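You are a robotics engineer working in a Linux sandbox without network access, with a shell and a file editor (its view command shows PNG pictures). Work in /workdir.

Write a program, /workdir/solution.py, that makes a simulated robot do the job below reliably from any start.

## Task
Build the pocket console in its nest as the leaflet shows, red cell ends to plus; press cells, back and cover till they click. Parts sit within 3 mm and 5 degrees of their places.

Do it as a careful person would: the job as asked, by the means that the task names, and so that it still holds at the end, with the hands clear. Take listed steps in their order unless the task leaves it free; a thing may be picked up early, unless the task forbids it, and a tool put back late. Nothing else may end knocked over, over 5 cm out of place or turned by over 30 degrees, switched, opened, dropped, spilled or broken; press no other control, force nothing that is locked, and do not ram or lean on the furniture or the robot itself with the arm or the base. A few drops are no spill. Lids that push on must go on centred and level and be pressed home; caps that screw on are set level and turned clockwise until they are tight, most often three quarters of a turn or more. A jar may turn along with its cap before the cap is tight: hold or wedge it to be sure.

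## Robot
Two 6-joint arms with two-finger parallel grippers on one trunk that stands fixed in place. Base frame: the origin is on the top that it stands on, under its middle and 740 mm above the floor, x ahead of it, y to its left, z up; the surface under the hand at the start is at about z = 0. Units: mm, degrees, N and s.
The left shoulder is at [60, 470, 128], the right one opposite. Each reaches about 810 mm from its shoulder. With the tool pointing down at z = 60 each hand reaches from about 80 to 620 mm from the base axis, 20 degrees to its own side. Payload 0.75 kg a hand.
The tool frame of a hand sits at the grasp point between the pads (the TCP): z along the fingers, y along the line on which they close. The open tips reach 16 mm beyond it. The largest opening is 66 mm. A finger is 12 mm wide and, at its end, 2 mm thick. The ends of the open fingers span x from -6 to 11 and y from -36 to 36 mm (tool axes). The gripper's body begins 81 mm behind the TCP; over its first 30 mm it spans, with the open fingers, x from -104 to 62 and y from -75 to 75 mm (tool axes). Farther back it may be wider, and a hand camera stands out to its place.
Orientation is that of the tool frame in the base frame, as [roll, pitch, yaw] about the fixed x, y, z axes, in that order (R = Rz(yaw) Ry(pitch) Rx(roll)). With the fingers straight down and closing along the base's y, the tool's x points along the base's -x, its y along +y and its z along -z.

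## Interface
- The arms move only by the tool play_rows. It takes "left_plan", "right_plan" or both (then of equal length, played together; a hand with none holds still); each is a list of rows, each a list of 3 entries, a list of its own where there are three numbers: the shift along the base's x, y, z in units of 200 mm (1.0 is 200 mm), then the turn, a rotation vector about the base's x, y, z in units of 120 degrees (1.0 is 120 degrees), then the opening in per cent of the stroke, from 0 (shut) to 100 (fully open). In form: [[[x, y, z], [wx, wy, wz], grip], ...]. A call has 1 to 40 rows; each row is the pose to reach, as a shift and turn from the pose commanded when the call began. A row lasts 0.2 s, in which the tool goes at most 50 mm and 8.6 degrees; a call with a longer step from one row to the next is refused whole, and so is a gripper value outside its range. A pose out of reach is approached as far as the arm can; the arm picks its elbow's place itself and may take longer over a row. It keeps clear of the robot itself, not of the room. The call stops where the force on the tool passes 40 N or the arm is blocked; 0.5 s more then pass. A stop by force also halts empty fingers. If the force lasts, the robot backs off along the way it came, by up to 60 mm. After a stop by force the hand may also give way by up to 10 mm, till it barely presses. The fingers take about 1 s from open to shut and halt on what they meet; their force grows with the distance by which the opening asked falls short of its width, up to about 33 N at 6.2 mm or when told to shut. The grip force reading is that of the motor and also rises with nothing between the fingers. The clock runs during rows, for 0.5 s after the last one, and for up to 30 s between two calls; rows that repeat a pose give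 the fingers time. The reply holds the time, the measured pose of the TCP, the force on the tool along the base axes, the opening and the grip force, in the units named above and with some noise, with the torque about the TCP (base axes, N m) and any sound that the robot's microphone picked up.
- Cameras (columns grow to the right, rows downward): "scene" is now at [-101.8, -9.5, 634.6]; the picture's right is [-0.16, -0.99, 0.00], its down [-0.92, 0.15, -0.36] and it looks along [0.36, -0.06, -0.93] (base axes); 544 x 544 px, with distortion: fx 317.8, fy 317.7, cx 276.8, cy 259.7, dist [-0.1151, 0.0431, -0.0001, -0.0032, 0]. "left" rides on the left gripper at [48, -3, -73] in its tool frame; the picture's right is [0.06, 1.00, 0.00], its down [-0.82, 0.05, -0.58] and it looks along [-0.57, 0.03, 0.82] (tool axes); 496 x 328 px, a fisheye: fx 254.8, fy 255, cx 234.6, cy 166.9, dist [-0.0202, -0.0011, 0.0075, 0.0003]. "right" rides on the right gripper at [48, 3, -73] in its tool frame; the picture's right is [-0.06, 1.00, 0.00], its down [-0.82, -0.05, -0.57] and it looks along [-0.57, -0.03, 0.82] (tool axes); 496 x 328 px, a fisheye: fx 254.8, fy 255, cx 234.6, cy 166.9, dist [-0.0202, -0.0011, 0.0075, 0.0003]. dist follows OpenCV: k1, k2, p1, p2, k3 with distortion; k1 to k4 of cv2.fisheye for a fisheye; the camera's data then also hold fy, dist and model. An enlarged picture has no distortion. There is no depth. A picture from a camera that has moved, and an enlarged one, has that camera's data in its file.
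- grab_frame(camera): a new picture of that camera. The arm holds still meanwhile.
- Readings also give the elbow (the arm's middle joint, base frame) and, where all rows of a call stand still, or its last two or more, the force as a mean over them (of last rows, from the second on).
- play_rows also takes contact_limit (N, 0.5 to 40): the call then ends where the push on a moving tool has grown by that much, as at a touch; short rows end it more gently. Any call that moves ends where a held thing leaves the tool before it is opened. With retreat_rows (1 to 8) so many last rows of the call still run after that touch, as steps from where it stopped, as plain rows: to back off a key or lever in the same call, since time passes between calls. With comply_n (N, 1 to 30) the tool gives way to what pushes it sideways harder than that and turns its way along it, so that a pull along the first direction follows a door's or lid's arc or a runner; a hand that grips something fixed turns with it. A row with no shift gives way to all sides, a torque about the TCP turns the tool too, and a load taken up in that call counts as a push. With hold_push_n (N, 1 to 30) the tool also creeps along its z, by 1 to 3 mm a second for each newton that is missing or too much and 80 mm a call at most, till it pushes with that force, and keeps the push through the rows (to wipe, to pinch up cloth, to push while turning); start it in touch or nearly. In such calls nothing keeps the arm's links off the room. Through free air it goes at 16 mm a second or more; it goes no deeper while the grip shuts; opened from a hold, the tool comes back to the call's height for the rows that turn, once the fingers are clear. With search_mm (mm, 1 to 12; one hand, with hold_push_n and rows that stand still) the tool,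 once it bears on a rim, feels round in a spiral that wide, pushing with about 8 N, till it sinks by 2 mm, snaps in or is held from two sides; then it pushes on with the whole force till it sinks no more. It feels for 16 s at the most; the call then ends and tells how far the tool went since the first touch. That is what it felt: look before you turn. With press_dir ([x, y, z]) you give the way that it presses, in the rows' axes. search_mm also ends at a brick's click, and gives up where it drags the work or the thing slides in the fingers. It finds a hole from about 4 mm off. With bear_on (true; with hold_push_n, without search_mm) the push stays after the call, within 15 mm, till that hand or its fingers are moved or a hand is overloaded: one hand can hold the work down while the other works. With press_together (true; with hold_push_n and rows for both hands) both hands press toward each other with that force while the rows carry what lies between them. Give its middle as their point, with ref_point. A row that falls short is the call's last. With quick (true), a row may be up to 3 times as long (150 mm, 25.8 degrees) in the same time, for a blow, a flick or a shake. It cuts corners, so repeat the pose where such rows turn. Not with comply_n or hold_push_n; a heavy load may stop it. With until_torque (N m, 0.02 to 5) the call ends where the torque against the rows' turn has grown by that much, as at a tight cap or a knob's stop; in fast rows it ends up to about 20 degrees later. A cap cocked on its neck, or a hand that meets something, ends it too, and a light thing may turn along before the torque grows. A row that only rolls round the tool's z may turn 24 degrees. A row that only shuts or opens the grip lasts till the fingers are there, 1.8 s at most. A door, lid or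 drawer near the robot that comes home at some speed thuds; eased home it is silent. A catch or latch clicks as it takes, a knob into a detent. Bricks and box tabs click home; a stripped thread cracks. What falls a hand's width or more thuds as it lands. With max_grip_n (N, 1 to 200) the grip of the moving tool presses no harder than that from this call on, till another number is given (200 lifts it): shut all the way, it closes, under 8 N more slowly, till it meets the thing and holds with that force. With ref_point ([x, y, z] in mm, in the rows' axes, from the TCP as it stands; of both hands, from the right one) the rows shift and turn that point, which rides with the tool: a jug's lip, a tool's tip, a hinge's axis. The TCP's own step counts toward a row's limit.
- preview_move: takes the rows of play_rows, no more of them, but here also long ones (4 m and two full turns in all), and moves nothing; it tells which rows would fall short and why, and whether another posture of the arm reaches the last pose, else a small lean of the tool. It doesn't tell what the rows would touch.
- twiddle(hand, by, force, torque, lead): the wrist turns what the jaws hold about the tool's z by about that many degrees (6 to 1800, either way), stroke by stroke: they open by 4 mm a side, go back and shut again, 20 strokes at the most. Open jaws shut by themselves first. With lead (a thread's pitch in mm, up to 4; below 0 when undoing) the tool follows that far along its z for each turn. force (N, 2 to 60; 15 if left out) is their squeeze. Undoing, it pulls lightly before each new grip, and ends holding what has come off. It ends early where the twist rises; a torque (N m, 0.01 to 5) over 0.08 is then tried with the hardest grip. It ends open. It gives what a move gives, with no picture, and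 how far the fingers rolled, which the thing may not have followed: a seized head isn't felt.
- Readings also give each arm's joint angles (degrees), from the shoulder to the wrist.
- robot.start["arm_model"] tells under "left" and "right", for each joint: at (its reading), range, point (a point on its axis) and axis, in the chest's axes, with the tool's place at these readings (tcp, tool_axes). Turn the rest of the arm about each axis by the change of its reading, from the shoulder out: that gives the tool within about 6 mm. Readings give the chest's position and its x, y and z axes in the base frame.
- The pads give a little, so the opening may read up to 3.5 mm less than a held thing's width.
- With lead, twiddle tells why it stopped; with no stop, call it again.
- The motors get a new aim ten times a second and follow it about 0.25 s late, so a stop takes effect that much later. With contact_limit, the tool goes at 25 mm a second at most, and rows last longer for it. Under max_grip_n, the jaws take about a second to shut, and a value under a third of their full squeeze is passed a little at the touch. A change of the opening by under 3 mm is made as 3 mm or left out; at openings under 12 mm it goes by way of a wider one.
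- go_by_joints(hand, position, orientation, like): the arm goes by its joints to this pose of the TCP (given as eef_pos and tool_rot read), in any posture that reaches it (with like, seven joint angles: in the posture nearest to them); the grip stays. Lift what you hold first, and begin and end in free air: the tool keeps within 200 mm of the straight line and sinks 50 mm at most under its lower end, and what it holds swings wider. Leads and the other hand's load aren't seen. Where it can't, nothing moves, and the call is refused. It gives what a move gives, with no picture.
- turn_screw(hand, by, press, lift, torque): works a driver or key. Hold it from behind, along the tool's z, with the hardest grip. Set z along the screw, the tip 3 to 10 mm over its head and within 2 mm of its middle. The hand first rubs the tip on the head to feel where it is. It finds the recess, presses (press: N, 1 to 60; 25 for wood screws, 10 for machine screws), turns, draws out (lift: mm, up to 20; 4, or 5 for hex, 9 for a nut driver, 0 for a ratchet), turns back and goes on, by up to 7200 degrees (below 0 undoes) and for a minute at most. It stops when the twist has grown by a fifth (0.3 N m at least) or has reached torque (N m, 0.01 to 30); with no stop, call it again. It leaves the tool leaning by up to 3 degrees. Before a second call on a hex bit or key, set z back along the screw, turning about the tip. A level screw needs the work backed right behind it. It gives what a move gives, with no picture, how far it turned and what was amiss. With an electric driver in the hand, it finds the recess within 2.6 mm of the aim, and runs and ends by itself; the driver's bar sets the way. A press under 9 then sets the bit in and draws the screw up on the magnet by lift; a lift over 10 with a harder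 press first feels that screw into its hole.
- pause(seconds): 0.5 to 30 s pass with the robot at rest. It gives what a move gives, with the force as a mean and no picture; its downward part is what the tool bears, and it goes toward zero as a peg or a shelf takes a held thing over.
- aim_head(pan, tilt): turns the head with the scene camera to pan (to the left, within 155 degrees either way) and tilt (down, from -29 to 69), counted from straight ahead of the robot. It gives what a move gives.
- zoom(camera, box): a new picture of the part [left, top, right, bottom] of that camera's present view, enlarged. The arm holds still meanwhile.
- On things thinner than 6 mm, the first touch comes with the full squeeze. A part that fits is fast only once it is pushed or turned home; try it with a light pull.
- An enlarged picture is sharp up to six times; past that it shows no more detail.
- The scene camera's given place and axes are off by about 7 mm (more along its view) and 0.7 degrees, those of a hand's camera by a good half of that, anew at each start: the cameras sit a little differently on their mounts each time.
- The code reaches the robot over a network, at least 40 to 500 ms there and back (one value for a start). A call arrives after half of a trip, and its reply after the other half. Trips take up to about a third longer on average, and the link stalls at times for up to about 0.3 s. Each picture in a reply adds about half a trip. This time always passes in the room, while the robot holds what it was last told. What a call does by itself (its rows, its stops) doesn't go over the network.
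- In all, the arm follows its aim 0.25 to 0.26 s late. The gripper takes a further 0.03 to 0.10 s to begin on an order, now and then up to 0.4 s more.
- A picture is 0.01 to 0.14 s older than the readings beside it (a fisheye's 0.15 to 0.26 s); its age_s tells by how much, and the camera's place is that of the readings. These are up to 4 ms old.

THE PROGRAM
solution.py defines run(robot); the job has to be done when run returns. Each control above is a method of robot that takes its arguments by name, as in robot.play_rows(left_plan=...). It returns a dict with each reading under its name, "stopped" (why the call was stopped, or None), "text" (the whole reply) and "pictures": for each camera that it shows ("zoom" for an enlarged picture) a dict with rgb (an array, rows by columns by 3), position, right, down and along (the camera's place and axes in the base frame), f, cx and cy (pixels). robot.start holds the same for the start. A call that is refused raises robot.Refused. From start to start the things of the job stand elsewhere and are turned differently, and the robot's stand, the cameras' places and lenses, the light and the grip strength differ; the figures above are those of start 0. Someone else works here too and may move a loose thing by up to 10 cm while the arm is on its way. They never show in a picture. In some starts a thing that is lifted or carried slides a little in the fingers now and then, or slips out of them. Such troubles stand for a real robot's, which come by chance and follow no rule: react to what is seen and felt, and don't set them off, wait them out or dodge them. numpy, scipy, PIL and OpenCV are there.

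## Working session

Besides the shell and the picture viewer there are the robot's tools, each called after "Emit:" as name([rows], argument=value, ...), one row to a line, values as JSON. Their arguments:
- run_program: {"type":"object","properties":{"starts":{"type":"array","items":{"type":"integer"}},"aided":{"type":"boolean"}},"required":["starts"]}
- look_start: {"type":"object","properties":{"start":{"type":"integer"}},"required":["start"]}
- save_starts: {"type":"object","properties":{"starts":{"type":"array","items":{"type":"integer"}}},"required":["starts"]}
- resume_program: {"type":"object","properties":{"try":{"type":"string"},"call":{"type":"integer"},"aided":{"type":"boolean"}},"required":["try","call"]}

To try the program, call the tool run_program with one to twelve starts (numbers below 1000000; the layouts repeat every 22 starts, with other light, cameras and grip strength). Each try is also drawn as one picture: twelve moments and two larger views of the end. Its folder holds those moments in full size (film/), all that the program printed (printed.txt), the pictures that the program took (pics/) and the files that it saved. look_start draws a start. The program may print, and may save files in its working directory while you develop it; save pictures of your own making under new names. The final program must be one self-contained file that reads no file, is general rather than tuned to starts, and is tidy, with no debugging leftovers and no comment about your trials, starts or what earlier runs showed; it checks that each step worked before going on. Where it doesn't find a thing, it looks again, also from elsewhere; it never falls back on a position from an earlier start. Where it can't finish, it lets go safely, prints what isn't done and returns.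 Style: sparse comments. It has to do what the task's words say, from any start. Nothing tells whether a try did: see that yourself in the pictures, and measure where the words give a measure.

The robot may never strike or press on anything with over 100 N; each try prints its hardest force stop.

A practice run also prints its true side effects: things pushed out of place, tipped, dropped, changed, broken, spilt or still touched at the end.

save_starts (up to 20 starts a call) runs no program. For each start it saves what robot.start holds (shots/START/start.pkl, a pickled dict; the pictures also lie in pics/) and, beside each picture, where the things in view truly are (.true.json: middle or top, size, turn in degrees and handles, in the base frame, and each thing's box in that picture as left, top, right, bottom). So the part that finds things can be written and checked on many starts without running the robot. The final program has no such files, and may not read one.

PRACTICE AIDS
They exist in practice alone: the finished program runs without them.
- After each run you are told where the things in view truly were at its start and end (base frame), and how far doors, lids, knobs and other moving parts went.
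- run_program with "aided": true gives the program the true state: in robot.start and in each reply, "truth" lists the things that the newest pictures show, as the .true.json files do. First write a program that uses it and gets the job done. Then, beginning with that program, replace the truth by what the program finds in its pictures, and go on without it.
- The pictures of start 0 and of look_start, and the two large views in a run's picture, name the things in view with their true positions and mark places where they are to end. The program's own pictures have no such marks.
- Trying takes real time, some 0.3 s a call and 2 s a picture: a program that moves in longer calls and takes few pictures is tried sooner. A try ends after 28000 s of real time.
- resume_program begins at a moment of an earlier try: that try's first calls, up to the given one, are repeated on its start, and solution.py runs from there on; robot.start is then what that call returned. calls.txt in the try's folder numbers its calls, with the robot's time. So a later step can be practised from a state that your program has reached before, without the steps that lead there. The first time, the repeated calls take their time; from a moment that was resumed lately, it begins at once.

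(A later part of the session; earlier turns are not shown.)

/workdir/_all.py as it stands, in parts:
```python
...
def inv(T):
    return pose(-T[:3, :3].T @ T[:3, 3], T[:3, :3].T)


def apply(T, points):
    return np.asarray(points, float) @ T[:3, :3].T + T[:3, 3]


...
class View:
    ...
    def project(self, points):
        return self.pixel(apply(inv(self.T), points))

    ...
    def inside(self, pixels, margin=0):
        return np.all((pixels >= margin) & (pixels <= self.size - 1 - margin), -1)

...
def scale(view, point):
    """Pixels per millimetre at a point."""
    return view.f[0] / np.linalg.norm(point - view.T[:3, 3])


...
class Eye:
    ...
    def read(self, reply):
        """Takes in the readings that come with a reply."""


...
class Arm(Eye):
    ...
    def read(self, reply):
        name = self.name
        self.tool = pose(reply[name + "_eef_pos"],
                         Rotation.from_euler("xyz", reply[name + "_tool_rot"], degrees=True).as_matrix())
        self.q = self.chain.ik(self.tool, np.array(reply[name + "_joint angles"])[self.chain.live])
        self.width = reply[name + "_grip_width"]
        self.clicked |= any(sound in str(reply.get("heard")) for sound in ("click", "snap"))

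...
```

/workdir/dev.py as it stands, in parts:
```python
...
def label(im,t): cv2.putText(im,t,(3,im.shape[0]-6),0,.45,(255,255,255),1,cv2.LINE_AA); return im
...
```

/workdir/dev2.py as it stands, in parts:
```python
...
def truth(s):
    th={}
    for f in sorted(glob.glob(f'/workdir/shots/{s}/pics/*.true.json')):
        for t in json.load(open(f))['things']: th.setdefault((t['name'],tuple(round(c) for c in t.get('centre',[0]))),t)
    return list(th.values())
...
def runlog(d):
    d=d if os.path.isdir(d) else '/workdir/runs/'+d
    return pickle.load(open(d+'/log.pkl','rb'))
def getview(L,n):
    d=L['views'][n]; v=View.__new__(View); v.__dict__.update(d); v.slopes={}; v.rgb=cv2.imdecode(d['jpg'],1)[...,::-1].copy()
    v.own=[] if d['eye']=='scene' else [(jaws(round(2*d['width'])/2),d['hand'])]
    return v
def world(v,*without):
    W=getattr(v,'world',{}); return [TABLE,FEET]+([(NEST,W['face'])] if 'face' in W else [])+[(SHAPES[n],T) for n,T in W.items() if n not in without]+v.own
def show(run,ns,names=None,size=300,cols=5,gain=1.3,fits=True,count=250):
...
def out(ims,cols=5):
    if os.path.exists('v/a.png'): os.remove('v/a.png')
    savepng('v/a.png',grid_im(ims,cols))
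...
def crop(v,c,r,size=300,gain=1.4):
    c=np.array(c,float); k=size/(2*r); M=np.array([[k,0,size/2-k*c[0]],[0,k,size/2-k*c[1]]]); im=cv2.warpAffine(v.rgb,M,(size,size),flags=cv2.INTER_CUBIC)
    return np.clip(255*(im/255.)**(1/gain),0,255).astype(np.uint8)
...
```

```bash
cd /workdir && cat src/e_models.py; cat exp/log.py; cat exp/e0.py; cat exp/e1.py; cat build.sh lg.sh sm.sh
```

```text
# ---------------------------------------------------------------- the kit
# Frames: x away from the robot, y to its left, z up, each part as it lies in the finished console.

MAT, TAN, PURPLE, STEEL, IVORY = (120, 165, 148), (205, 192, 168), (140, 95, 195), (170, 174, 184), (215, 212, 202)
ORANGE, TEAL, RED, GREEN = (225, 120, 52), (30, 140, 145), (205, 55, 55), (35, 115, 62)
WHITE, GREY, SLATE, DARK, BLACK = (215, 217, 222), (160, 163, 170), (92, 96, 110), (62, 62, 68), (46, 46, 50)
SIGNS = (-1, 1)
FLOOR, WALL = 22.0, 31.75


def face_shape():
    cuts = [slab(0, 0, 33.2, 44.2, 19.9, FLOOR), disc(9, 42, 5.55, 19, FLOOR + 0.02), disc(1, 57, 5.55, 19, FLOOR + 0.02),
            slab(-3, -50, 21.9, 7.9, 19, FLOOR), slab(-3, -50, 7.9, 21.9, 19, FLOOR)]
    solids = [slab(0, 0, 58, 144, 20, FLOOR, PURPLE, holes=cuts),
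              slab(0, 0, 33.2, 44.2, 19.1, 19.2, (160, 168, 162), traced=False),
              block(-29, -27.15, -72, 72, FLOOR, WALL, PURPLE), block(27.15, 29, -40.5, 40.5, FLOOR, WALL, PURPLE),
              disc(-16, 47, 10.2, FLOOR, 24.45, PURPLE, holes=[disc(-16, 47, 9.33, FLOOR, 24.45)])]
    solids += [disc(x, y, 7.37, FLOOR - 0.03, FLOOR + 0.04, paint, holes=[disc(x, y, 5.55, 20, 23, traced=False)])
               for x, y, paint in ((9, 42, (55, 165, 175)), (1, 57, ORANGE))]
    solids += [slab(-20.5 + 3 * i, 47, 1.2, 11.1, FLOOR - 0.03, FLOOR + 0.04, DARK) for i in range(4)]
    for x, y in ((19.5, 30), (-19.1, -32)):
        solids += [disc(x, y, 2.9, FLOOR, 32, PURPLE), disc(x, y, 1.5, 32, 35.2, PURPLE),
                   disc(x, y, 1.5, 35.2, 36.9, PURPLE, r1=0.45)]
    for b in SIGNS:
        solids += [block(-27.15, 29, b * 70.15, b * 72, FLOOR, WALL, PURPLE),
                   block(27.15, 29, b * 63.5, b * 70.15, FLOOR, WALL, PURPLE),
                   block(21.8, 23, b * 42, b * 62, FLOOR, 25.5, PURPLE),
                   disc(17, b * 66, 2.15, FLOOR, 32, PURPLE), disc(-21, b * 65.7, 2.15, FLOOR, 32, PURPLE)]
        for a in SIGNS:
            solids += [block(a * 20.5, a * 21.7, b * 19.1, b * 25.5, FLOOR, 25.7, PURPLE),
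                       block(a * 15, a * 20.5, b * 25.5, b * 26.7, FLOOR, 25.7, PURPLE),
                       block(a * 25.2, a * 26.9, b * 20, b * 28, FLOOR, 34.4, PURPLE),
                       block(a * 12, a * 20, b * 68.2, b * 69.9, FLOOR, 34.4, PURPLE)]
    return Shape(solids)


def nest_shape():
    clamps = [clamp for s in SIGNS for clamp in (block(s * 30.2, s * 37, -25.9, 25.9, 14.5, 24.3, IVORY),
                                                 block(-19.9, 19.9, s * 73, s * 80, 14.5, 24.3, IVORY))]
    return Shape([slab(0, 0, 94.1, 182.3, 0, 14.5, STEEL)] + clamps)


def tray_shape(x, y, stands):
    solids = [slab(0, 0, 2 * x, 2 * y, 0, 4, TAN), block(x - 2.65, x, -39, 39, 9.9, 30, traced=False)]
    for s in SIGNS:
        solids += [block(s * x, s * (x - 2.65), -y, y, 4, 9.9, TAN),
                   block(2.65 - x, x - 2.65, s * y, s * (y - 2.65), 4, 9.9, TAN)]
    return Shape(solids + stands)


def key_tray_shape():
    stands = [(54, -14, 21.7, 21.7), (-2, 56, 15.7, 15.7), (-2, 18, 10.6, 10.6), (-2, -14.4, 10.6, 10.6),
              (-50.6, 34, 9.8, 21.9), (-50.6, -30, 9.8, 21.9), (54, -60, 18, 18), (-2, -58, 10, 25.8)]
    return tray_shape(89.8, 94.8, [slab(*stand, 4, 10, TAN) for stand in stands]
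                      + [slab(52, 46, 32, 42, 4, 10, TAN, traced=False)])


def board_tray_shape():
    cradles = [slab(x, y, 16, 5, 4, 12, TAN, traced=False) for x in (-56, -88) for y in (-61, -31)]
    return tray_shape(124.7, 94.8, cradles)


def speaker_shape():
    return Shape([disc(0, 0, 8.25, 0, 0.75, r1=9), disc(0, 0, 9, 0.75, 4), disc(0, 0, 9, 4, 4.7, r1=6), disc(0, 0, 6, 4.7, 8),
                  disc(0, 0, 5.9, 8, 8.02, WHITE, traced=False), disc(0, 0, 4.52, 8.02, 8.05, DARK),
                  disc(0, 0, 8.2, -0.02, 0, WHITE, traced=False), disc(0, 0, 7.75, -0.02, -0.05, DARK)])


def screen_shape():
    return Shape([slab(0, 0, 39.5, 49.5, 0.1, 7.15, (120, 115, 108)), slab(0, 0, 39.5, 49.5, 7.1, 7.2, WHITE, traced=False),
                  block(-19.75, -8.8, -13.1, 13.1, 7.2, 7.28, (220, 140, 70))])


def round_key_shape(paint):
    return Shape([disc(0, 0, 4, 0, 0.9, paint, r1=4.84), disc(0, 0, 4.84, 0.9, 5.3, paint),
                  disc(0, 0, 6.3, 5.3, 11, paint, holes=[disc(0, 0, 4.35, 8.25, 11)])])


def cross_key_shape():
    return Shape([slab(0, 0, 20.2, 6.26, 0.35, 5.02, DARK), slab(0, 0, 6.26, 20.2, 0.35, 5.02, DARK),
                  disc(0, 0, 12.47, 5.02, 11.02, DARK, holes=[disc(0, 0, 9.56, 8, 11.02)]),
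                  disc(0, 0, 3, 0, 0.35, DARK, traced=False)])


def shoulder_key_shape():
    return Shape([block(-1.2, 3.9, -10.6, 10.6, 0, 9.4, GREY), block(-3.85, -1.2, -12.9, 12.9, 0, 9.4, GREY)])


def oval_pad_shape():
    a = np.linspace(0, np.pi, 17)
    end = np.c_[7.35 * np.cos(a), 7.35 * np.sin(a) + 8.45]
    solids = [prism(np.vstack([end, -end]), 3.2, 6.25, WHITE)]
    for y in (-8.5, 8.5):
        solids += [disc(0, y, 2.16, 6.25, 6.45, DARK), disc(0, y, 3.5, 0, 3.2, WHITE, traced=False)]
    return Shape(solids)


def round_pad_shape():
    dots = [disc(x, y, 2.16, 6.3, 6.5, DARK) for x, y in ((7.5, 0), (0, 7.5), (-7.5, 0), (0, -7.5))]
    return Shape([disc(0, 0, 12.57, 3.5, 5.7, WHITE), disc(0, 0, 12.57, 5.7, 6.3, WHITE, r1=11.97),
                  disc(0, 0, 8.5, 0, 3.5, WHITE, traced=False)] + dots)


def board_shape():
    solids = [slab(0, 0, 48, 134, 0, 1.55, GREEN, holes=[disc(19.5, 30, 2, -1, 1.55), disc(-19.1, -32, 2, -1, 1.55)]),
              slab(4, -48, 14, 14, 1.55, 3.05, BLACK), slab(-4, 44, 15.9, 7.7, 1.55, 3.55, BLACK),
              slab(-18.9, -48, 8.1, 9.3, 1.55, 5.2)] + [disc(x, 58, 3.15, 1.55, 8.1, (25, 35, 70)) for x in (-2, 10)]
    for x in (-13, 13):
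        solids += [slab(x, 0, 11, 45.2, 1.55, 2.3, BLACK), block(x - 6.55, x + 6.55, -24.75, -22.55, 9.8, 10.7, RED)]
        for b in SIGNS:
            solids.append(block(x - 6.5, x + 6.5, b * 22.6, b * 24.7, 1.55, 10.6, BLACK))
            solids += [block(x + a * 5.6, x + a * 7.1, b * 13, b * 19, 1.55, 7.6, BLACK) for a in SIGNS]
    return Shape(solids)


def cell_shape():
    pieces = [disc(0, 0, 5.08, -21.3, -10.2, RED), disc(0, 0, 5.08, -10.2, 21.65, (66, 68, 80)),
              disc(0, 0, 5.08, 21.65, 22.1, WHITE, r1=4.6, traced=False), disc(0, 0, 1.8, -22.2, -21.3, traced=False)]
    return Shape([piece.moved(turn(x=-90)) for piece in pieces])


def back_shape():
    cuts = [slab(0, 0, 43, 52, 14.7, 16.6), slab(0, 0, 54.3, 140.3, -1, 14.8, traced=False)]
    return Shape([slab(0, 0, 57.8, 143.8, 0, 16.6, PURPLE, holes=cuts)])


def cover_shape():
    return Shape([slab(0, 0, 46.4, 56.2, 3.5, 7, SLATE), slab(0, 0, 42, 51, 0, 3.5, SLATE, traced=False)])


@lru_cache(maxsize=None)
def jaws(width):
    """Both fingers in the hand's frame, whose origin lies between their ends."""
    solids = []
    for s in SIGNS:
        def cut(x0, x1, y0, y1):
            return [(x, s * (width / 2 + y)) for x, y in ((x0, y0), (x1, y0), (x1, y1), (x0, y1))]
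        waist = cut(-19.3, 13.1, 3.95, 19.5)
        solids += [prism(waist, -40, 0, BLACK, cut(-5.04, 5.04, -0.13, 1.45)),
                   prism(cut(-27, 18, 6.2, 24), -62, -40, BLACK, waist, traced=False),
                   prism(cut(10, 27, 6, 24), -68, -54, BLACK, cut(10, 25, 5.5, 23), traced=False)]
    shape = Shape(solids)
    outer = shape.edges[:, :2, 2].max(1) > -39
    shape.edges, shape.hollow = shape.edges[outer], shape.hollow[outer]
    return shape


def skin(solid, pitch, part=1.0):
    """Points all over a solid's sides, from its high end over the given part of its length."""
    length, points = np.linalg.norm(solid.high - solid.low, axis=1).max() * part, []
    for s in np.linspace(0, part, 2 + int(length / pitch)):
        ring = solid.high + s * (solid.low - solid.high)
        for a, b in zip(ring, np.roll(ring, -1, 0)):
            points.append(np.linspace(a, b, 1 + int(np.linalg.norm(b - a) / pitch), endpoint=False))
    return np.vstack(points)


@lru_cache(maxsize=None)
def hand_points(width):
    """The fingers, with the strips that their ends sweep on the way in, and the bulk behind them."""
    fingers = jaws(width).solids
    swept = [block(-5, 5, s * width / 2, s * (width / 2 + 0.1), -12, 0) for s in SIGNS]
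    bulk = [block(-108, 58, -75, 75, -127, -96), block(-40, 40, -40, 40, -230, -127),
            slab(0, 0, 42, 42, -25, 0).moved(shift(44, 0, -88) @ turn(y=-35))]
    return (np.vstack([skin(f, 1.3, 0.3) for f in fingers[::3]] + [skin(s, 2.0) for s in swept]
                      + [skin(f, 5.0) for f in fingers]), np.vstack([skin(b, 18.0) for b in bulk]))


TABLE = Shape([block(-400, 900, -900, 900, -30, 0, MAT, traced=False)]), np.eye(4)
FEET = Shape([prism(circle(60, y, r, 8), z0, z1, traced=False) for y in (-470, 470)
              for r, z0, z1 in ((105, 0, 12.5), (65, 12.5, 80))] + [disc(0, 0, 48, 0, 40, traced=False)]), np.eye(4)
POST_AND_LEAFLET = Shape([disc(0, 0, 34, 40, 600), prism([(318, -330), (600, -330), (600, 330), (318, 330)], 0, 270,
                                                         top=[(390, -330), (600, -330), (600, 330), (390, 330)])]), np.eye(4)


import pickle, time
LOG=[]; _P=[]; T00=time.time()
def say(*a):
    _P.append(' '.join(str(np.round(x,2)) if isinstance(x,(float,np.ndarray,np.floating)) else str(x) for x in a)); open('say.txt','a').write(_P[-1]+'\n')
np.set_printoptions(precision=2,suppress=True,linewidth=200,legacy="1.25")
NPIC=[0]; VIEWS={}; NOW=[0.0]; BENCH=[None]
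_pic=Eye.picture
def _picture(self,point=None,radius=0.0):
    v=_pic(self,point,radius); NPIC[0]+=1; v.n=NPIC[0]; v.eye=self.name; v.width=getattr(self,'width',0)
    d={k:x for k,x in v.__dict__.items() if k not in('rgb','own','slopes')}; d['hand']=self.T; d['t']=NOW[0]; d['q']=getattr(self,'q',None)
    d['jpg']=cv2.imencode('.jpg',v.rgb[...,::-1],[cv2.IMWRITE_JPEG_QUALITY,96,cv2.IMWRITE_JPEG_SAMPLING_FACTOR,cv2.IMWRITE_JPEG_SAMPLING_FACTOR_444])[1]
    b=BENCH[0]
    if b: d['world']={t.name:t.T for t in b.fixtures+[p for p in b.parts if b.ground(p) is not None]}
    VIEWS[v.n]=d
    return v
Eye.picture=_picture
_read=Arm.read
def _rd(self,reply):
    if self.name+'_eef_pos' not in reply:
        if not hasattr(self,'told'): self.told=1; say('NO READINGS',list(reply))
        return
    pic=bool(reply.get('pictures')) and hasattr(self,'command'); q0=self.T if pic else None
    _read(self,reply); NOW[0]=reply['time']; self.reply=reply
    if pic:
        d=gap(q0,self.T)[:3]
        if np.linalg.norm(d)>0.35: say('     DRIFT',d)
        if reply.get('heard'): say('     TEXT pic heard',reply['heard'])
        return
    LOG.append(dict(kind='read',arm=self.name,t=reply['time'],q=self.q.copy(),T=self.T if self in self.calibration.slots else None,cmd=getattr(self,'command',None),w=self.width,opening=getattr(self,'opening',66),f=reply[self.name+'_ft_force'],ff=reply[self.name+'_finger_force'],stopped=reply.get('stopped'),truth=reply.get('truth'),
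       extra={k:v for k,v in reply.items() if not k.startswith(('stops','left','right','chest','head','pictures','text','truth','time','stopped','arm_model'))}))
    if LOG[-1]['extra'] or reply.get('stopped'): say('     EXTRA',LOG[-1]['extra'],reply.get('stopped'))
    for line in reply.get('text','').split('\n'):
        if any(w in line.lower() for w in ('click','sound','thud','heard')): say('     TEXT',line)
Arm.read=_rd
import traceback
def _short(x):
    if isinstance(x,Fit): return f'Fit({x.score:.2f},{int(x.count)})'
    if isinstance(x,(Part,Fixture,Eye)): return x.name
    if isinstance(x,np.ndarray) and x.shape==(4,4): return f'<{x[0,3]:.1f} {x[1,3]:.1f} {x[2,3]:.1f} l{lean(x):.0f}>'
    if isinstance(x,np.ndarray): return str(x) if x.size<7 else '..'
    if isinstance(x,(float,np.floating)): return f'{x:.2f}'
    if isinstance(x,(tuple,list)): return '('+' '.join(_short(y) for y in x[:7])+')'
    if isinstance(x,Grip): return f'grip{x.width}/{x.centre[2]}'
    return str(x)[:40]
DEPTH=[0]
def watch(cls,name,args=True):
    f=getattr(cls,name)
    def g(self,*a,**k):
        t0=NOW[0]; n0=len(LOG); DEPTH[0]+=1; r='?'
        try:
            r=f(self,*a,**k); return r
        except Exception as e: r='!! '+str(e); raise
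        finally:
            DEPTH[0]-=1; calls=sum(l['kind']=='read' for l in LOG[n0:])
            if name=='fit_in': say('     WALL',round(time.time()-T00),'cpu',round(time.process_time())); dump()
            say(f'{t0:4.0f}+{NOW[0]-t0:<3.0f}#{NPIC[0]:<3}'+' '*DEPTH[0]+name,*([_short(x) for x in a[:args if args is not True else 9]] if args else []),f'[{calls}]','->',r if isinstance(r,str) else _short(r),*([self.left(a[0]),gap(self.T,a[0])[3:].round(1)] if isinstance(self,Arm) else []))
            LOG.append(dict(kind='call',name=name,t0=t0,t=NOW[0],n0=n0,a=[x for x in a if isinstance(x,np.ndarray)]))
    setattr(cls,name,g)
for n in ('creep','guide','align'): watch(Arm,n,1)
for n in ('take_stock','study','locate','choose_grasp','resting','pick','set_down','seat','let_go','fit_in','attempt','press','recover','look_round','calibrate'): watch(Builder,n,2)
_lih=Builder.look_in_hand
def _look(self,arm):
    L=arm.load.local.copy(); n0=len(LOG); r=_lih(self,arm); m=shift(*arm.load.shape.middle); say('     in hand',f'#{NPIC[0]}',r,[round(l['score'],2) for l in LOG[n0:] if l['kind']=='fit'],gap(L@m,arm.load.local@m),'at',(arm.load.local@m)[:3,3],'hold z',(arm.hold@m)[2,3],'w',arm.width); return r
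Builder.look_in_hand=_look
_fit=fit
def fit(views,shape,T,*a,**k):
    F=_fit(views,shape,T,*a,**k); b=BENCH[0]
    name=([t.name for t in [b.face,b.keys,b.boards]+b.parts if t.shape is shape] or ['other'])[0] if b else '?'
    LOG.append(dict(kind='fit',name=name,views=[getattr(v,'n',0) for v in views],T0=T,T=F.T,score=F.score,count=F.count,t=NOW[0]))
    return F
_obs=Calibration.observe
def _observe(self,eye,fixture,found):
    c=shift(*apply(inv(found.T),found.centre)); d=gap(fixture.T@c,found.T@c); _obs(self,eye,fixture,found)
    say(f'{NOW[0]:4.0f}    #{NPIC[0]:<3}   obs',eye.name,fixture.name,found.score,int(found.count),d,eye.trim)
Calibration.observe=_observe
_bi=Bench.__init__
def _binit(self,robot):
    _bi(self,robot); BENCH[0]=self
Bench.__init__=_binit
def dump(): pickle.dump(dict(log=LOG,views=VIEWS),open('log.pkl','wb'))
_sits=Builder.inspect
def _s(self,arm,part):
    r=_sits(self,arm,part); F=[l for l in LOG if l['kind']=='fit'][-3:]; goal=part.base.T@part.seat; c=shift(*part.shape.middle); miss=gap(goal@c,part.like(part.T,goal)@c)
    say(f'{NOW[0]:4.0f}    #{NPIC[0]:<3}   SITS',part.name,np.round(r,1),miss.round(1),round(max(f['score'] for f in F),2),'C' if arm.clicked else ''); return r
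Builder.inspect=_s
_push=Arm.push
def _p(self):
    T=self.T; _push(self); say('     push',gap(T,self.T),'z',self.T[2,3],'f',np.array(self.reply[self.name+'_ft_force']),self.clicked)
Arm.push=_p
_cf=Arm.can_follow
def _c(self,path):
    pm=self.robot.preview_move; box=[]
    class R:
        def preview_move(s,**k): r=pm(**k); box.append(r['text']); return r
    robot,self.robot=self.robot,R()
    try: r=_cf(self,path)
    finally: self.robot=robot
    if not r: say('     ORACLE',len(path),round(min(map(self.leeway,path))),self.posed(q=path[-1])[:3,3].round(),box[0][28:130])
    return r
Arm.can_follow=_c
_mv=Arm.move
def _m(self,*poses):
    _mv(self,*poses); LOG.append(dict(kind='move',arm=self.name,t=NOW[0],miss=gap(poses[-1],self.T),T=poses[-1]))
Arm.move=_m
_run=run
def run(robot):
    try: _run(robot)
    except Exception: say(traceback.format_exc()[-1500:]); print('CRASH')
    finally: dump()
import os,re
def _start_no(robot):
    m=re.search(r'start(\d+)|mockrun/(\d+)',os.getcwd())
    if m: return int(m.group(1) or m.group(2))
    for k in range(22):
        try: s=pickle.load(open(f'/workdir/shots/{k}/start.pkl','rb'))
        except Exception: continue
        if np.allclose(s['pictures']['scene']['position'],robot.start['pictures']['scene']['position']): return k
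TRIES=5
def some(robot,names):
    b=Builder(robot); todo=[p for p in b.parts if any(n in p.name for n in names)]
    for p in b.parts:
        if not p.known and p not in todo: p.known=True
    b.take_stock()
    for p in todo:
        try: b.finish(p)
        except Trouble as t:
            say('GAVE UP',p.name,t); print('gave up',p.name,t); b.withdraw()
            if p.name in('board','back'): break
    b.withdraw()
BIG=['board','cell','back','cover']; LOOSE=['speaker','teal','orange','cross']; SMALL=LOOSE+['screen','shoulder','pad']
def _run(robot):
    k=_start_no(robot); say('start',k,os.getcwd()); some(robot,MODES[k])
ALL=['']
from collections import defaultdict
MODES=defaultdict(lambda:ALL)
if 'MOCK' in globals():
    MODES=defaultdict(lambda:BIG); _pp=Arm.push
    def _mp(self): _pp(self); self.clicked=True
    Arm.push=_mp
#!/bin/sh
cat src/*.py exp/log.py exp/$1.py > ${2:-solution.py}
#!/bin/sh
# lg.sh run t0 t1 [pattern to drop]
awk -v a=$2 -v b=$3 '{t=$1+0; if ($0 ~ /^ {0,3}[0-9]+[+ ]/) cur=t; if (cur>=a && cur<=b) print}' runs/$1/say.txt | grep -v "${4:-zzzz}" | sed 's/np.float64//g; s/  */ /g' | cut -c1-150
#!/bin/sh
# sm.sh run [t0 t1]: short story of a run
./lg.sh $1 ${2:-0} ${3:-99999} | grep "attempt\|choose_grasp\|SITS\|GAVE\|study\|resting\|TEXT\|Error\|CRASH\|  File" | sed 's/choose_grasp/cg/; s/\[[0-9]*\] -> //; s/right //; s/attempt/att/; s/the left arm was stopped: stopped in row//; s/the right arm was stopped: stopped in row//' | cut -c1-${4:-105}
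```

```bash
cd /workdir && cat dev2.py | head -80; ./lg.sh 022_start5 0 99999 "creep\|align\|obs" | grep -n "right shoulder" | head -30
```

```text
import pickle,json,glob,sys,os,time
src=''.join(open(f).read() for f in sorted(glob.glob('/workdir/src/*.py')))
open('/workdir/_all.py','w').write(src)
_d=open('/workdir/dev.py').read()
exec(compile(src,'/workdir/_all.py','exec'))
exec(_d[_d.index('def start(s)'):])
_l=open('/workdir/exp/lib0.py').read(); exec(_l[_l.index('def pack('):_l.index('def jump(')])
np.set_printoptions(precision=2,suppress=True,linewidth=200)
def truth(s):
    th={}
    for f in sorted(glob.glob(f'/workdir/shots/{s}/pics/*.true.json')):
        for t in json.load(open(f))['things']: th.setdefault((t['name'],tuple(round(c) for c in t.get('centre',[0]))),t)
    return list(th.values())
class Fx: pass
NAMES={'orange key':'round orange keycap','teal key':'round teal keycap','cross key':'cross keycap','speaker':'small speaker'}
PARTS={p.name:p for p in parts_list(Fx(),Fx(),Fx())}
SHAPES={'face':face_shape(),'key tray':key_tray_shape(),'board tray':board_tray_shape(),**{n:p.shape for n,p in PARTS.items()}}
NEST=nest_shape()
def runlog(d):
    d=d if os.path.isdir(d) else '/workdir/runs/'+d
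    return pickle.load(open(d+'/log.pkl','rb'))
def getview(L,n):
    d=L['views'][n]; v=View.__new__(View); v.__dict__.update(d); v.slopes={}; v.rgb=cv2.imdecode(d['jpg'],1)[...,::-1].copy()
    v.own=[] if d['eye']=='scene' else [(jaws(round(2*d['width'])/2),d['hand'])]
    return v
def world(v,*without):
    W=getattr(v,'world',{}); return [TABLE,FEET]+([(NEST,W['face'])] if 'face' in W else [])+[(SHAPES[n],T) for n,T in W.items() if n not in without]+v.own
def show(run,ns,names=None,size=300,cols=5,gain=1.3,fits=True,count=250):
    L=runlog(run) if isinstance(run,str) else run; ims=[]
    for n in ns:
        v=getview(L,n); F=[l for l in L['log'] if l['kind']=='fit' and n in l['views'] and l['name'] in SHAPES]
        k=size/v.size[0]; t=str(n)
        if F and fits:
            f=max(F,key=lambda l:l['score']); im=overlay(v,[(SHAPES[f['name']],f['T'])],world(v,f['name']),k=k,count=count,gain=gain); t+=f" {f['name'][:12]} {f['score']:.2f}"
        else: im=overlay(v,[],k=k,gain=gain)
        ims.append(label(im,t))
    return ims
def out(ims,cols=5):
    if os.path.exists('v/a.png'): os.remove('v/a.png')
    savepng('v/a.png',grid_im(ims,cols))
def trace(run,t0,t1,ref=None):
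    L=runlog(run) if isinstance(run,str) else run; R=[l for l in L['log'] if l['kind']=='read' and t0<=l['t']<=t1]
    T0=R[0]['T']; C0=R[0]['cmd']; ref=T0[:3,3] if ref is None else np.array(ref)
    for l in R: print('%.0f'%l['t'],'at',l['T'][:3,3]-ref,'cmd',(l['cmd']@TIP)[:3,3]-(C0@TIP)[:3,3]+T0[:3,3]-ref,'rot',gap(T0,l['T'])[3:].round(1),'f',np.round(l['f']).astype(int),l['w'],l['ff'])
def crop(v,c,r,size=300,gain=1.4):
    c=np.array(c,float); k=size/(2*r); M=np.array([[k,0,size/2-k*c[0]],[0,k,size/2-k*c[1]]]); im=cv2.warpAffine(v.rgb,M,(size,size),flags=cv2.INTER_CUBIC)
    return np.clip(255*(im/255.)**(1/gain),0,255).astype(np.uint8)
def trace2(run,t0,t1,ref,s=0,arm='right'):
    L=runlog(run) if isinstance(run,str) else run; ch=chain(start(s),arm); R=[l for l in L['log'] if l['kind']=='read' and l['arm']==arm and t0<=l['t']<=t1]; T0=R[0]['T']
    K=np.array([130.,130,227,78,100,20])
    for l in R:
        q=l['q']; T,J=ch.forward(q); J[:3]+=np.radians(np.cross(J[3:].T,T[:3,:3]@TIP[:3,3]).T); r=np.linalg.norm((T[:3,3]-ch.point[1])[:2])
        lag=ch.ik(l['cmd'],q)-q-[0,-.5-.0015*r,-.3,0,.02,0]
        print('%.0f'%l['t'],l['T'][:3,3]-ref,'lag',lag[:5],'rot',gap(T0,l['T'])[3:].round(1),'f',np.round(l['f']).astype(int),l['w'],l['ff'])
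def scat(x,y,c,title='',size=350):
    im=np.full((size,size,3),255,np.uint8); x=np.asarray(x,float); y=np.asarray(y,float)
    X=25+(x-x.min())/np.ptp(x)*(size-35); Y=size-25-(y-y.min())/np.ptp(y)*(size-45)
    for a,b,k in zip(X,Y,c): cv2.circle(im,(int(a),int(b)),2,tuple(int(v) for v in k),-1)
    cv2.putText(im,f'{title} x {x.min():.0f}..{x.max():.0f} y {y.min():.0f}..{y.max():.0f}',(3,12),0,.42,(0,0,0)); return im
131: 657+0 #157 choose_grasp right right shoulder key [0] -> (grip7.75/6.5 <0.0 0.0 4.8 l180> 16)
132: 657+5 #159 pick right right shoulder key [1] -> !! the right shoulder key is not where it was
133: 657+5 #159 attempt right shoulder key [1] -> !! the right shoulder key is not where it was
136: 669+19 #168 study right shoulder key [ 91.49 -299.85 14.78] [5] -> True
137: 669+19 #168 locate right shoulder key [5] -> None
138: 688+0 #168 resting right right shoulder key [0] -> <108.2 -270.0 7.5 l60>
139: 688+0 #168 resting right right shoulder key [0] -> <115.8 -272.0 7.5 l60>
140: 688+0 #168 choose_grasp right right shoulder key [0] -> (grip9.4/4.7 <-1.5 -0.0 4.7 l90> 13)
142: 688+26 #170 pick right right shoulder key [11] -> !! the fingers did not get round the right shoulder key
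143: 669+45 #170 attempt right shoulder key [16] -> !! the fingers did not get round the right shoulder key
146: 722+20 #179 study right shoulder key [ 77.53 -301.31 7.93] [5] -> True
147: 722+20 #179 locate right shoulder key [5] -> None
148: 742+0 #179 resting right right shoulder key [0] -> <108.3 -269.9 7.4 l60>
149: 742+0 #179 choose_grasp right right shoulder key [0] -> (grip9.4/4.7 <-1.5 -0.0 4.7 l90> 13)
151: 742+28 #181 pick right right shoulder key [14] -> !! the fingers did not get round the right shoulder key
152: 722+48 #181 attempt right shoulder key [19] -> !! the fingers did not get round the right shoulder key
155: 777+20 #190 study right shoulder key [ 78.06 -301.24 8.09] [5] -> True
156: 777+20 #190 locate right shoulder key [5] -> None
157: 798+0 #190 resting right right shoulder key [0] -> <115.9 -271.8 7.4 l60>
158: 798+0 #190 choose_grasp right right shoulder key [0] -> (grip9.4/4.7 <-1.5 0.0 4.7 l90> 13)
160: 798+25 #192 pick right right shoulder key [12] -> !! the fingers did not get round the right shoulder key
161: 777+46 #192 attempt right shoulder key [17] -> !! the fingers did not get round the right shoulder key
164: 830+21 #201 study right shoulder key [ 77.87 -301.12 8.01] [5] -> True
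165: 830+21 #201 locate right shoulder key [5] -> None
166: 851+0 #201 resting right right shoulder key [0] -> <115.9 -271.7 7.4 l60>
167: 851+0 #201 choose_grasp right right shoulder key [0] -> (grip9.4/4.7 <-1.5 0.0 4.7 l90> 13)
169: 851+27 #203 pick right right shoulder key [14] -> !! the fingers did not get round the right shoulder key
170: 830+48 #203 attempt right shoulder key [19] -> !! the fingers did not get round the right shoulder key
172: 657+222#203fit_in right shoulder key [84] -> !! the fingers did not get round the right shoulder key
173:GAVE UP right shoulder key the fingers did not get round the right shoulder key
```

```bash
cd /workdir && cat src/e_pose.py src/a_geom.py
```

```text
# ---------------------------------------------------------------- how a loose part lies

def attitudes(part):
    """Rotations that cover the ways in which a part can come to rest."""
    found, fine = [], part.axis == 2 or part.turns == 4
    for tilt in np.arange(0, 181, 15) if fine else (0, 25, 50, 90, 180) if part.shape.size < 25 else (0, 18, 180):
        ways = 1 + int((20 if fine else 13) * abs(np.sin(np.radians(tilt))) + 1e-6)
        pitch = 15 if ways == 1 else 90 if fine or tilt == 90 else 22.5
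        spins = [0] if part.axis == 2 else np.arange(0, 360 / part.turns, pitch)
        found += [turn(z=way) @ turn(y=tilt) @ turn(z=spin)
                  for way in np.arange(ways) * 360 / ways for spin in spins]
    return found


class Relief:
    """The heights of the known bodies round a point, on which a part must rest."""

    def __init__(self, bodies, point, part):
        eye, self.part = np.r_[point[:2], 5000], part
        self.grid = lattice(np.r_[point[:2], 0], (36 + 1.5 * part.shape.size,) * 2, 1.0)
        self.height = 5000 - cast(bodies, eye, unit(self.grid - eye).reshape(-1, 3))[0].reshape(self.grid.shape[:2])
        self.limits = ndimage.minimum_filter(self.height, 4), ndimage.maximum_filter(self.height, 3)
        self.points = part.points[::1 + len(part.points) // 150] - part.shape.middle

    def bearing(self, R, spots):
        """The least and greatest height of the part's middle over each spot, when it is turned by R."""
        points = apply(R, self.points)
        cells = np.round(spots[..., None, :2] + points[:, :2] - self.grid[0, 0, :2]).astype(int).clip(0, len(self.grid) - 1)
        return [(height[cells[..., 0], cells[..., 1]] - points[:, 2]).max(-1) for height in self.limits]

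    def amiss(self, R, spots, heights):
        """How far the part would be sunk in; floating counts less, for it may lie on something unknown."""
        low, high = self.bearing(R, spots)
        return np.maximum(low - 0.4 - heights, 0) + 0.3 * np.clip(heights - high - 0.7, 0, 6)

    def places(self, point):
        """Places round a point where the part's middle can lie, and how likely each one is."""
        size = self.part.shape.size
        spots, heights = lattice(np.r_[point[:2], 0], (30 + size / 2,) * 2, 2.0)[:, :, None], np.arange(3, 60, 2.0)
        turns = [np.eye(4)] + [turn(z=way) @ turn(y=tilt) for way in range(0, 360, 60) for tilt in (350 / size, 700 / size)]
        amiss = np.min([self.amiss(R, spots, heights) for R in turns], 0)
        away = np.linalg.norm((spots - point)[..., :2], axis=-1)
        chance = np.exp(-0.5 * (amiss / 1.2) ** 2 - 0.5 * (away / (12 + size / 3)) ** 2) * (amiss < 1.7)
        return (spots + np.outer(heights, [0, 0, 1]))[chance > 0.02], chance[chance > 0.02]


def sweep(views, others, relief, point, turns, reach, pitch):
    """Tries a part turned in many ways at places all round a point; gives the best pose for each turn, best first."""
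    shape, steps = relief.part.shape, np.arange(-reach, reach + 0.01, pitch)
    places = point + np.stack(np.meshgrid(steps, steps, steps, indexing="ij"), -1)
    evidence = np.array([-2 * shape.size * relief.amiss(R, places[:, :, :1], places[..., 2]).ravel() for R in turns])
    places = places.reshape(-1, 3)
    for view, near in zip(views, others):
        fineness = scale(view, point)
        cell = max(1, round(0.8 * pitch * fineness))
        cells, which = np.unique(np.round((view.project(places) - view.project(point)) / cell), axis=0, return_inverse=True)
        for k, R in enumerate(turns):
            T = shift(*point) @ R @ shift(*-shape.middle)
            lift = np.clip(relief.bearing(R, point)[0] - point[2], 0, reach)
            trace = Trace(view, shape, shift(z=lift) @ T, near, 60)
            if len(trace.points) > 5:
                evidence[k] += trace.evidence(T, cell * cells, 0.45 * cell, fineness)[which.ravel()]
    return [shift(*places[evidence[k].argmax()]) @ turns[k] @ shift(*-shape.middle) for k in np.argsort(-evidence.max(1))]


def recognise(views, relief, point, around):
    """Finds a part's pose near a point, from views of several sides."""
    part, others = relief.part, [around(view) for view in views]
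    shape, turns = part.shape, attitudes(part)

    def refine(T):
        return fit(views, shape, T, around, 0.13 * shape.size, (3, 3, 3, 12, 12, 12), slack=0.15, count=120)

    def worth(found):
        middle = apply(found.T, shape.middle)
        return found.evidence + shape.size * (0.5 * found.T[2, 2] - 3 * relief.amiss(pose(R=found.T[:3, :3]), middle, middle[2]))

    for reach, pitch, stride in ((7.0, 1.4, 2), (3.2, 0.8, 1)):
        ranked = sweep(views, others, relief, point, turns[::stride], reach, pitch)
        point = np.median([apply(T, shape.middle) for T in ranked[:3]], 0)
    tried = []
    for T in ranked:
        if len(tried) < 8 and all(np.linalg.norm(gap(other, part.like(T, other))[3:]) > 20 for other in tried):
            tried.append(T)
    best = max(map(refine, tried), key=worth)
    best = max([best] + [refine(shift(*step) @ best.T) for step in 1.5 * np.r_[np.eye(3), -np.eye(3)]], key=worth)
    if part.turns == 4:
        best = max([best] + [refine(best.T @ turn(z=spin)) for spin in range(10, 90, 10)], key=worth)
    return best
from contextlib import suppress
from functools import lru_cache
from itertools import product

import cv2
import numpy as np
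from scipy import ndimage
from scipy.linalg import block_diag
from scipy.spatial.distance import cdist
from scipy.spatial.transform import Rotation


# ---------------------------------------------------------------- geometry

def rot(vector_deg):
    return cv2.Rodrigues(np.radians(np.asarray(vector_deg, float)))[0]


def rotvec(R):
    return np.degrees(Rotation.from_matrix(R[:3, :3]).as_rotvec())


def pose(p=(0, 0, 0), R=None):
    T = np.eye(4)
    T[:3, 3] = p
    if R is not None:
        T[:3, :3] = R
    return T


def turn(x=0.0, y=0.0, z=0.0):
    return pose(R=rot([x, y, z]))


def shift(x=0.0, y=0.0, z=0.0):
    return pose([x, y, z])


def inv(T):
    return pose(-T[:3, :3].T @ T[:3, 3], T[:3, :3].T)


def apply(T, points):
    return np.asarray(points, float) @ T[:3, :3].T + T[:3, 3]


def unit(v):
    v = np.asarray(v, float)
    return v / np.maximum(np.linalg.norm(v, axis=-1, keepdims=True), 1e-12)


def wrap(angle, period=360.0):
    return (angle + period / 2) % period - period / 2


def heading(T):
    return np.degrees(np.arctan2(T[1, 0] - T[0, 1], T[0, 0] + T[1, 1]))


def lean(T):
    return np.degrees(np.arccos(np.clip(T[2, 2], -1, 1)))


def slant(hand):
    return 180 - lean(hand)


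def between(a, b):
    axis = np.cross(a, b)
    return rot(unit(axis) * np.degrees(np.arctan2(np.linalg.norm(axis), np.dot(a, b))))


def blend(A, B, s):
    return pose(A[:3, 3] + s * (B[:3, 3] - A[:3, 3]), rot(s * rotvec(B[:3, :3] @ A[:3, :3].T)) @ A[:3, :3])


def gap(A, B):
    return np.concatenate([B[:3, 3] - A[:3, 3], rotvec(B[:3, :3] @ A[:3, :3].T)])


def nudge(T, d):
    return pose(T[:3, 3] + d[:3], rot(d[3:]) @ T[:3, :3])


DOWN = turn(y=180)
```

```bash
cd /workdir && cat > t2.py <<'E'
exec(open('dev2.py').read())
L=runlog('022_start5')
ims=show(L,[158,159,164,166,168,169,170,177,179,181],size=300,fits=False)
out(ims,5)
E
python t2.py; ./lg.sh 022_start5 600 700 "creep\|align\|obs"
```

```text
 606+4 #147 guide <91.6 -235.5 15.0 l179> [4] -> -0.09 [0.05 0.12 0.09] [-0.3 0.1 -0.1]
 in hand #148 True [0.7, 0.68, 0.68, 0.68] [ 0.44 0.04 0.08 -2.23 0.22 0.17] at [0.11 0.02 0.09] hold z 0.01 w 7.3
 612+3 #148 guide <91.6 -235.8 19.9 l179> [3] -> 0.12 [-0.02 -0.17 0.12] [ 1.1 -0.1 0. ]
 in hand #151 True [0.66, 0.66, 0.6, 0.6] [ 0.01 -0.05 -0.01 1.3 -0.38 1.12] at [ 0.22 -0.07 0.08] hold z 0.01 w 7.3
 in hand #153 True [0.68, 0.68, 0.57, 0.57] [ 0.04 0.18 0.02 1.78 0.25 -0.72] at [0.26 0.11 0.1 ] hold z 0.01 w 7.3
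 635+12 #153 guide <205.6 19.6 26.8 l178> [12] -> 0.59 [ 0.03 0.32 -0.59] [ 0.1 1.9 -0.6]
 647+5 #153 let_go right face [4] -> None
 617+36 #153 seat right <27.6 52.0 22.0 l0> [28] -> None
 657 #157 SITS left shoulder key [0.3 0.8] [-0.3 -0.1 0.4 0.1 -2.3 0.3] 0.7 
 657+0 #157 choose_grasp right right shoulder key [0] -> (grip7.75/6.5 <0.0 0.0 4.8 l180> 16)
 657+5 #159 pick right right shoulder key [1] -> !! the right shoulder key is not where it was
 657+5 #159 attempt right shoulder key [1] -> !! the right shoulder key is not where it was
 662+3 #159 recover [2] -> None
 665+4 #162 look_round [1] -> None
 669+19 #168 study right shoulder key [ 91.49 -299.85 14.78] [5] -> True
 669+19 #168 locate right shoulder key [5] -> None
 688+0 #168 resting right right shoulder key [0] -> <108.2 -270.0 7.5 l60>
 688+0 #168 resting right right shoulder key [0] -> <115.8 -272.0 7.5 l60>
 688+0 #168 choose_grasp right right shoulder key [0] -> (grip9.4/4.7 <-1.5 -0.0 4.7 l90> 13)
 688+26 #170 pick right right shoulder key [11] -> !! the fingers did not get round the right shoulder key
 669+45 #170 attempt right shoulder key [16] -> !! the fingers did not get round the right shoulder key
 657+222#203fit_in right shoulder key [84] -> !! the fingers did not get round the right shoulder key
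GAVE UP right shoulder key the fingers did not get round the right shoulder key
```

View /workdir/v/a.png

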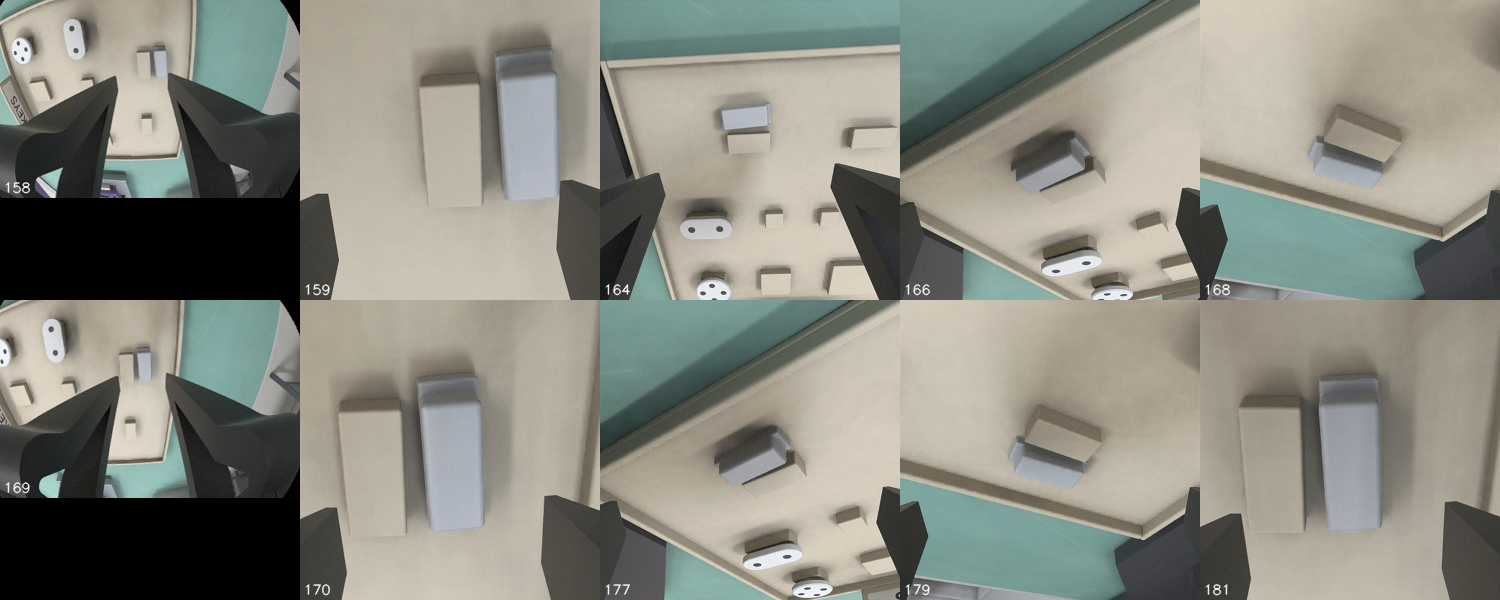

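```bash
cd /workdir && cat > t2.py <<'E'
exec(open('dev2.py').read())
for t in truth(5):
    if 'shoulder' in t['name']: print({k:v for k,v in t.items() if k!='box'})
L=runlog('022_start5')
ims=[]
for n in range(1,159):
    v=getview(L,n)
    if 'key tray' not in getattr(v,'world',{}): continue
    p=apply(v.world['key tray'],[-56,-30,10])
    px=v.project(p)
    if v.inside(px,15) and apply(inv(v.T),p)[2]>30:
        ims.append(label(crop(v,px,32*scale(v,p),size=125),f'{n} t{v.t:.0f}'))
print(len(ims))
out(ims[:60],12)
E
python t2.py; ./sm.sh 022_start5 0 660
```

```text
{'name': 'shoulder keycap', 'centre': [86.0, -233.0, 15.0], 'size': [26.0, 8.0, 9.0], 'yaw': -90.0, 'tilt': 0, 'foot_top_z': [10.0, 19.0]}
{'name': 'shoulder keycap', 'centre': [86.0, -297.0, 15.0], 'size': [26.0, 8.0, 9.0], 'yaw': -90.0, 'tilt': 0, 'foot_top_z': [10.0, 19.0]}
39
 14+48 #25 study cross key [ 201.88 -292.91 10.12] True
 73+20 #37 study orange key [ 223.56 -162.28 19.92] True
 102+24 #49 study teal key [ 75.05 -348.53 10.26] False
 139+21 #56 study teal key [ 97.47 -327.25 10.28] True
 172+19 #68 study speaker [ 76.46 -294.36 10.29] False
 192+26 #74 study speaker [ 177.26 -169.56 10.29] True
 218+0 #74 cg speaker (grip18/2.4 <0.8 0.5 1.5 l135> 26)
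 244+0 #78 resting speaker <165.7 -270.4 7.6 l23>
 218+49 #79 att speaker None
 267+21 #85 study speaker [ 166.9 -269.18 11.61] True
 288+0 #85 cg speaker (grip12/6.7 <0.0 0.0 5.4 l180> 20)
 344 #97 SITS speaker [0.8 0.7] [ 0.2 0.7 0.7 -0. -0.1 -0. ] 0.96 
 267+77 #97 att speaker True
 344+0 #97 cg screen (grip49.5/4.2 <0.0 0.0 2.5 l180> 58)
 403 #109 SITS screen [0.6 0.3] [-0.3 0.5 0.3 0.1 -0.4 -0.1] 0.84 
 344+60 #109 att screen True
 403+0 #109 cg teal key (grip12.6/8.5 <0.0 0.0 6.9 l180> 21)
 460 #121 SITS teal key [0.3 0.3] [-0.1 0.2 0.3 0.4 -0.7 -0. ] 0.83 
 403+57 #121 att teal key True
 460+0 #121 cg orange key (grip12.6/9.6 <0.0 0.0 8.2 l180> 21)
 524 #133 SITS orange key [0.5 0.6] [ 0.2 -0.5 -0.5 -1.7 -0.2 -0. ] 0.84 
 460+64 #133 att orange key True
 524+0 #133 cg cross key (grip25/9.4 <0.5 0.0 8.0 l160> 33)
 598 #145 SITS cross key [0.4 0.4] [-0.3 -0.2 0.3 -1.2 0.5 0.1] 0.81 
 524+74 #145 att cross key True
 598+0 #145 cg left shoulder key (grip7.75/6.5 <0.0 0.0 4.8 l180> 16)
 657 #157 SITS left shoulder key [0.3 0.8] [-0.3 -0.1 0.4 0.1 -2.3 0.3] 0.7 
 598+58 #157 att left shoulder key True
 657+0 #157 cg right shoulder key (grip7.75/6.5 <0.0 0.0 4.8 l180> 16)
 657+5 #159 att shoulder key !! the right shoulder key is not where it was
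GAVE UP shoulder key the fingers did not get round the right shoulder key
```

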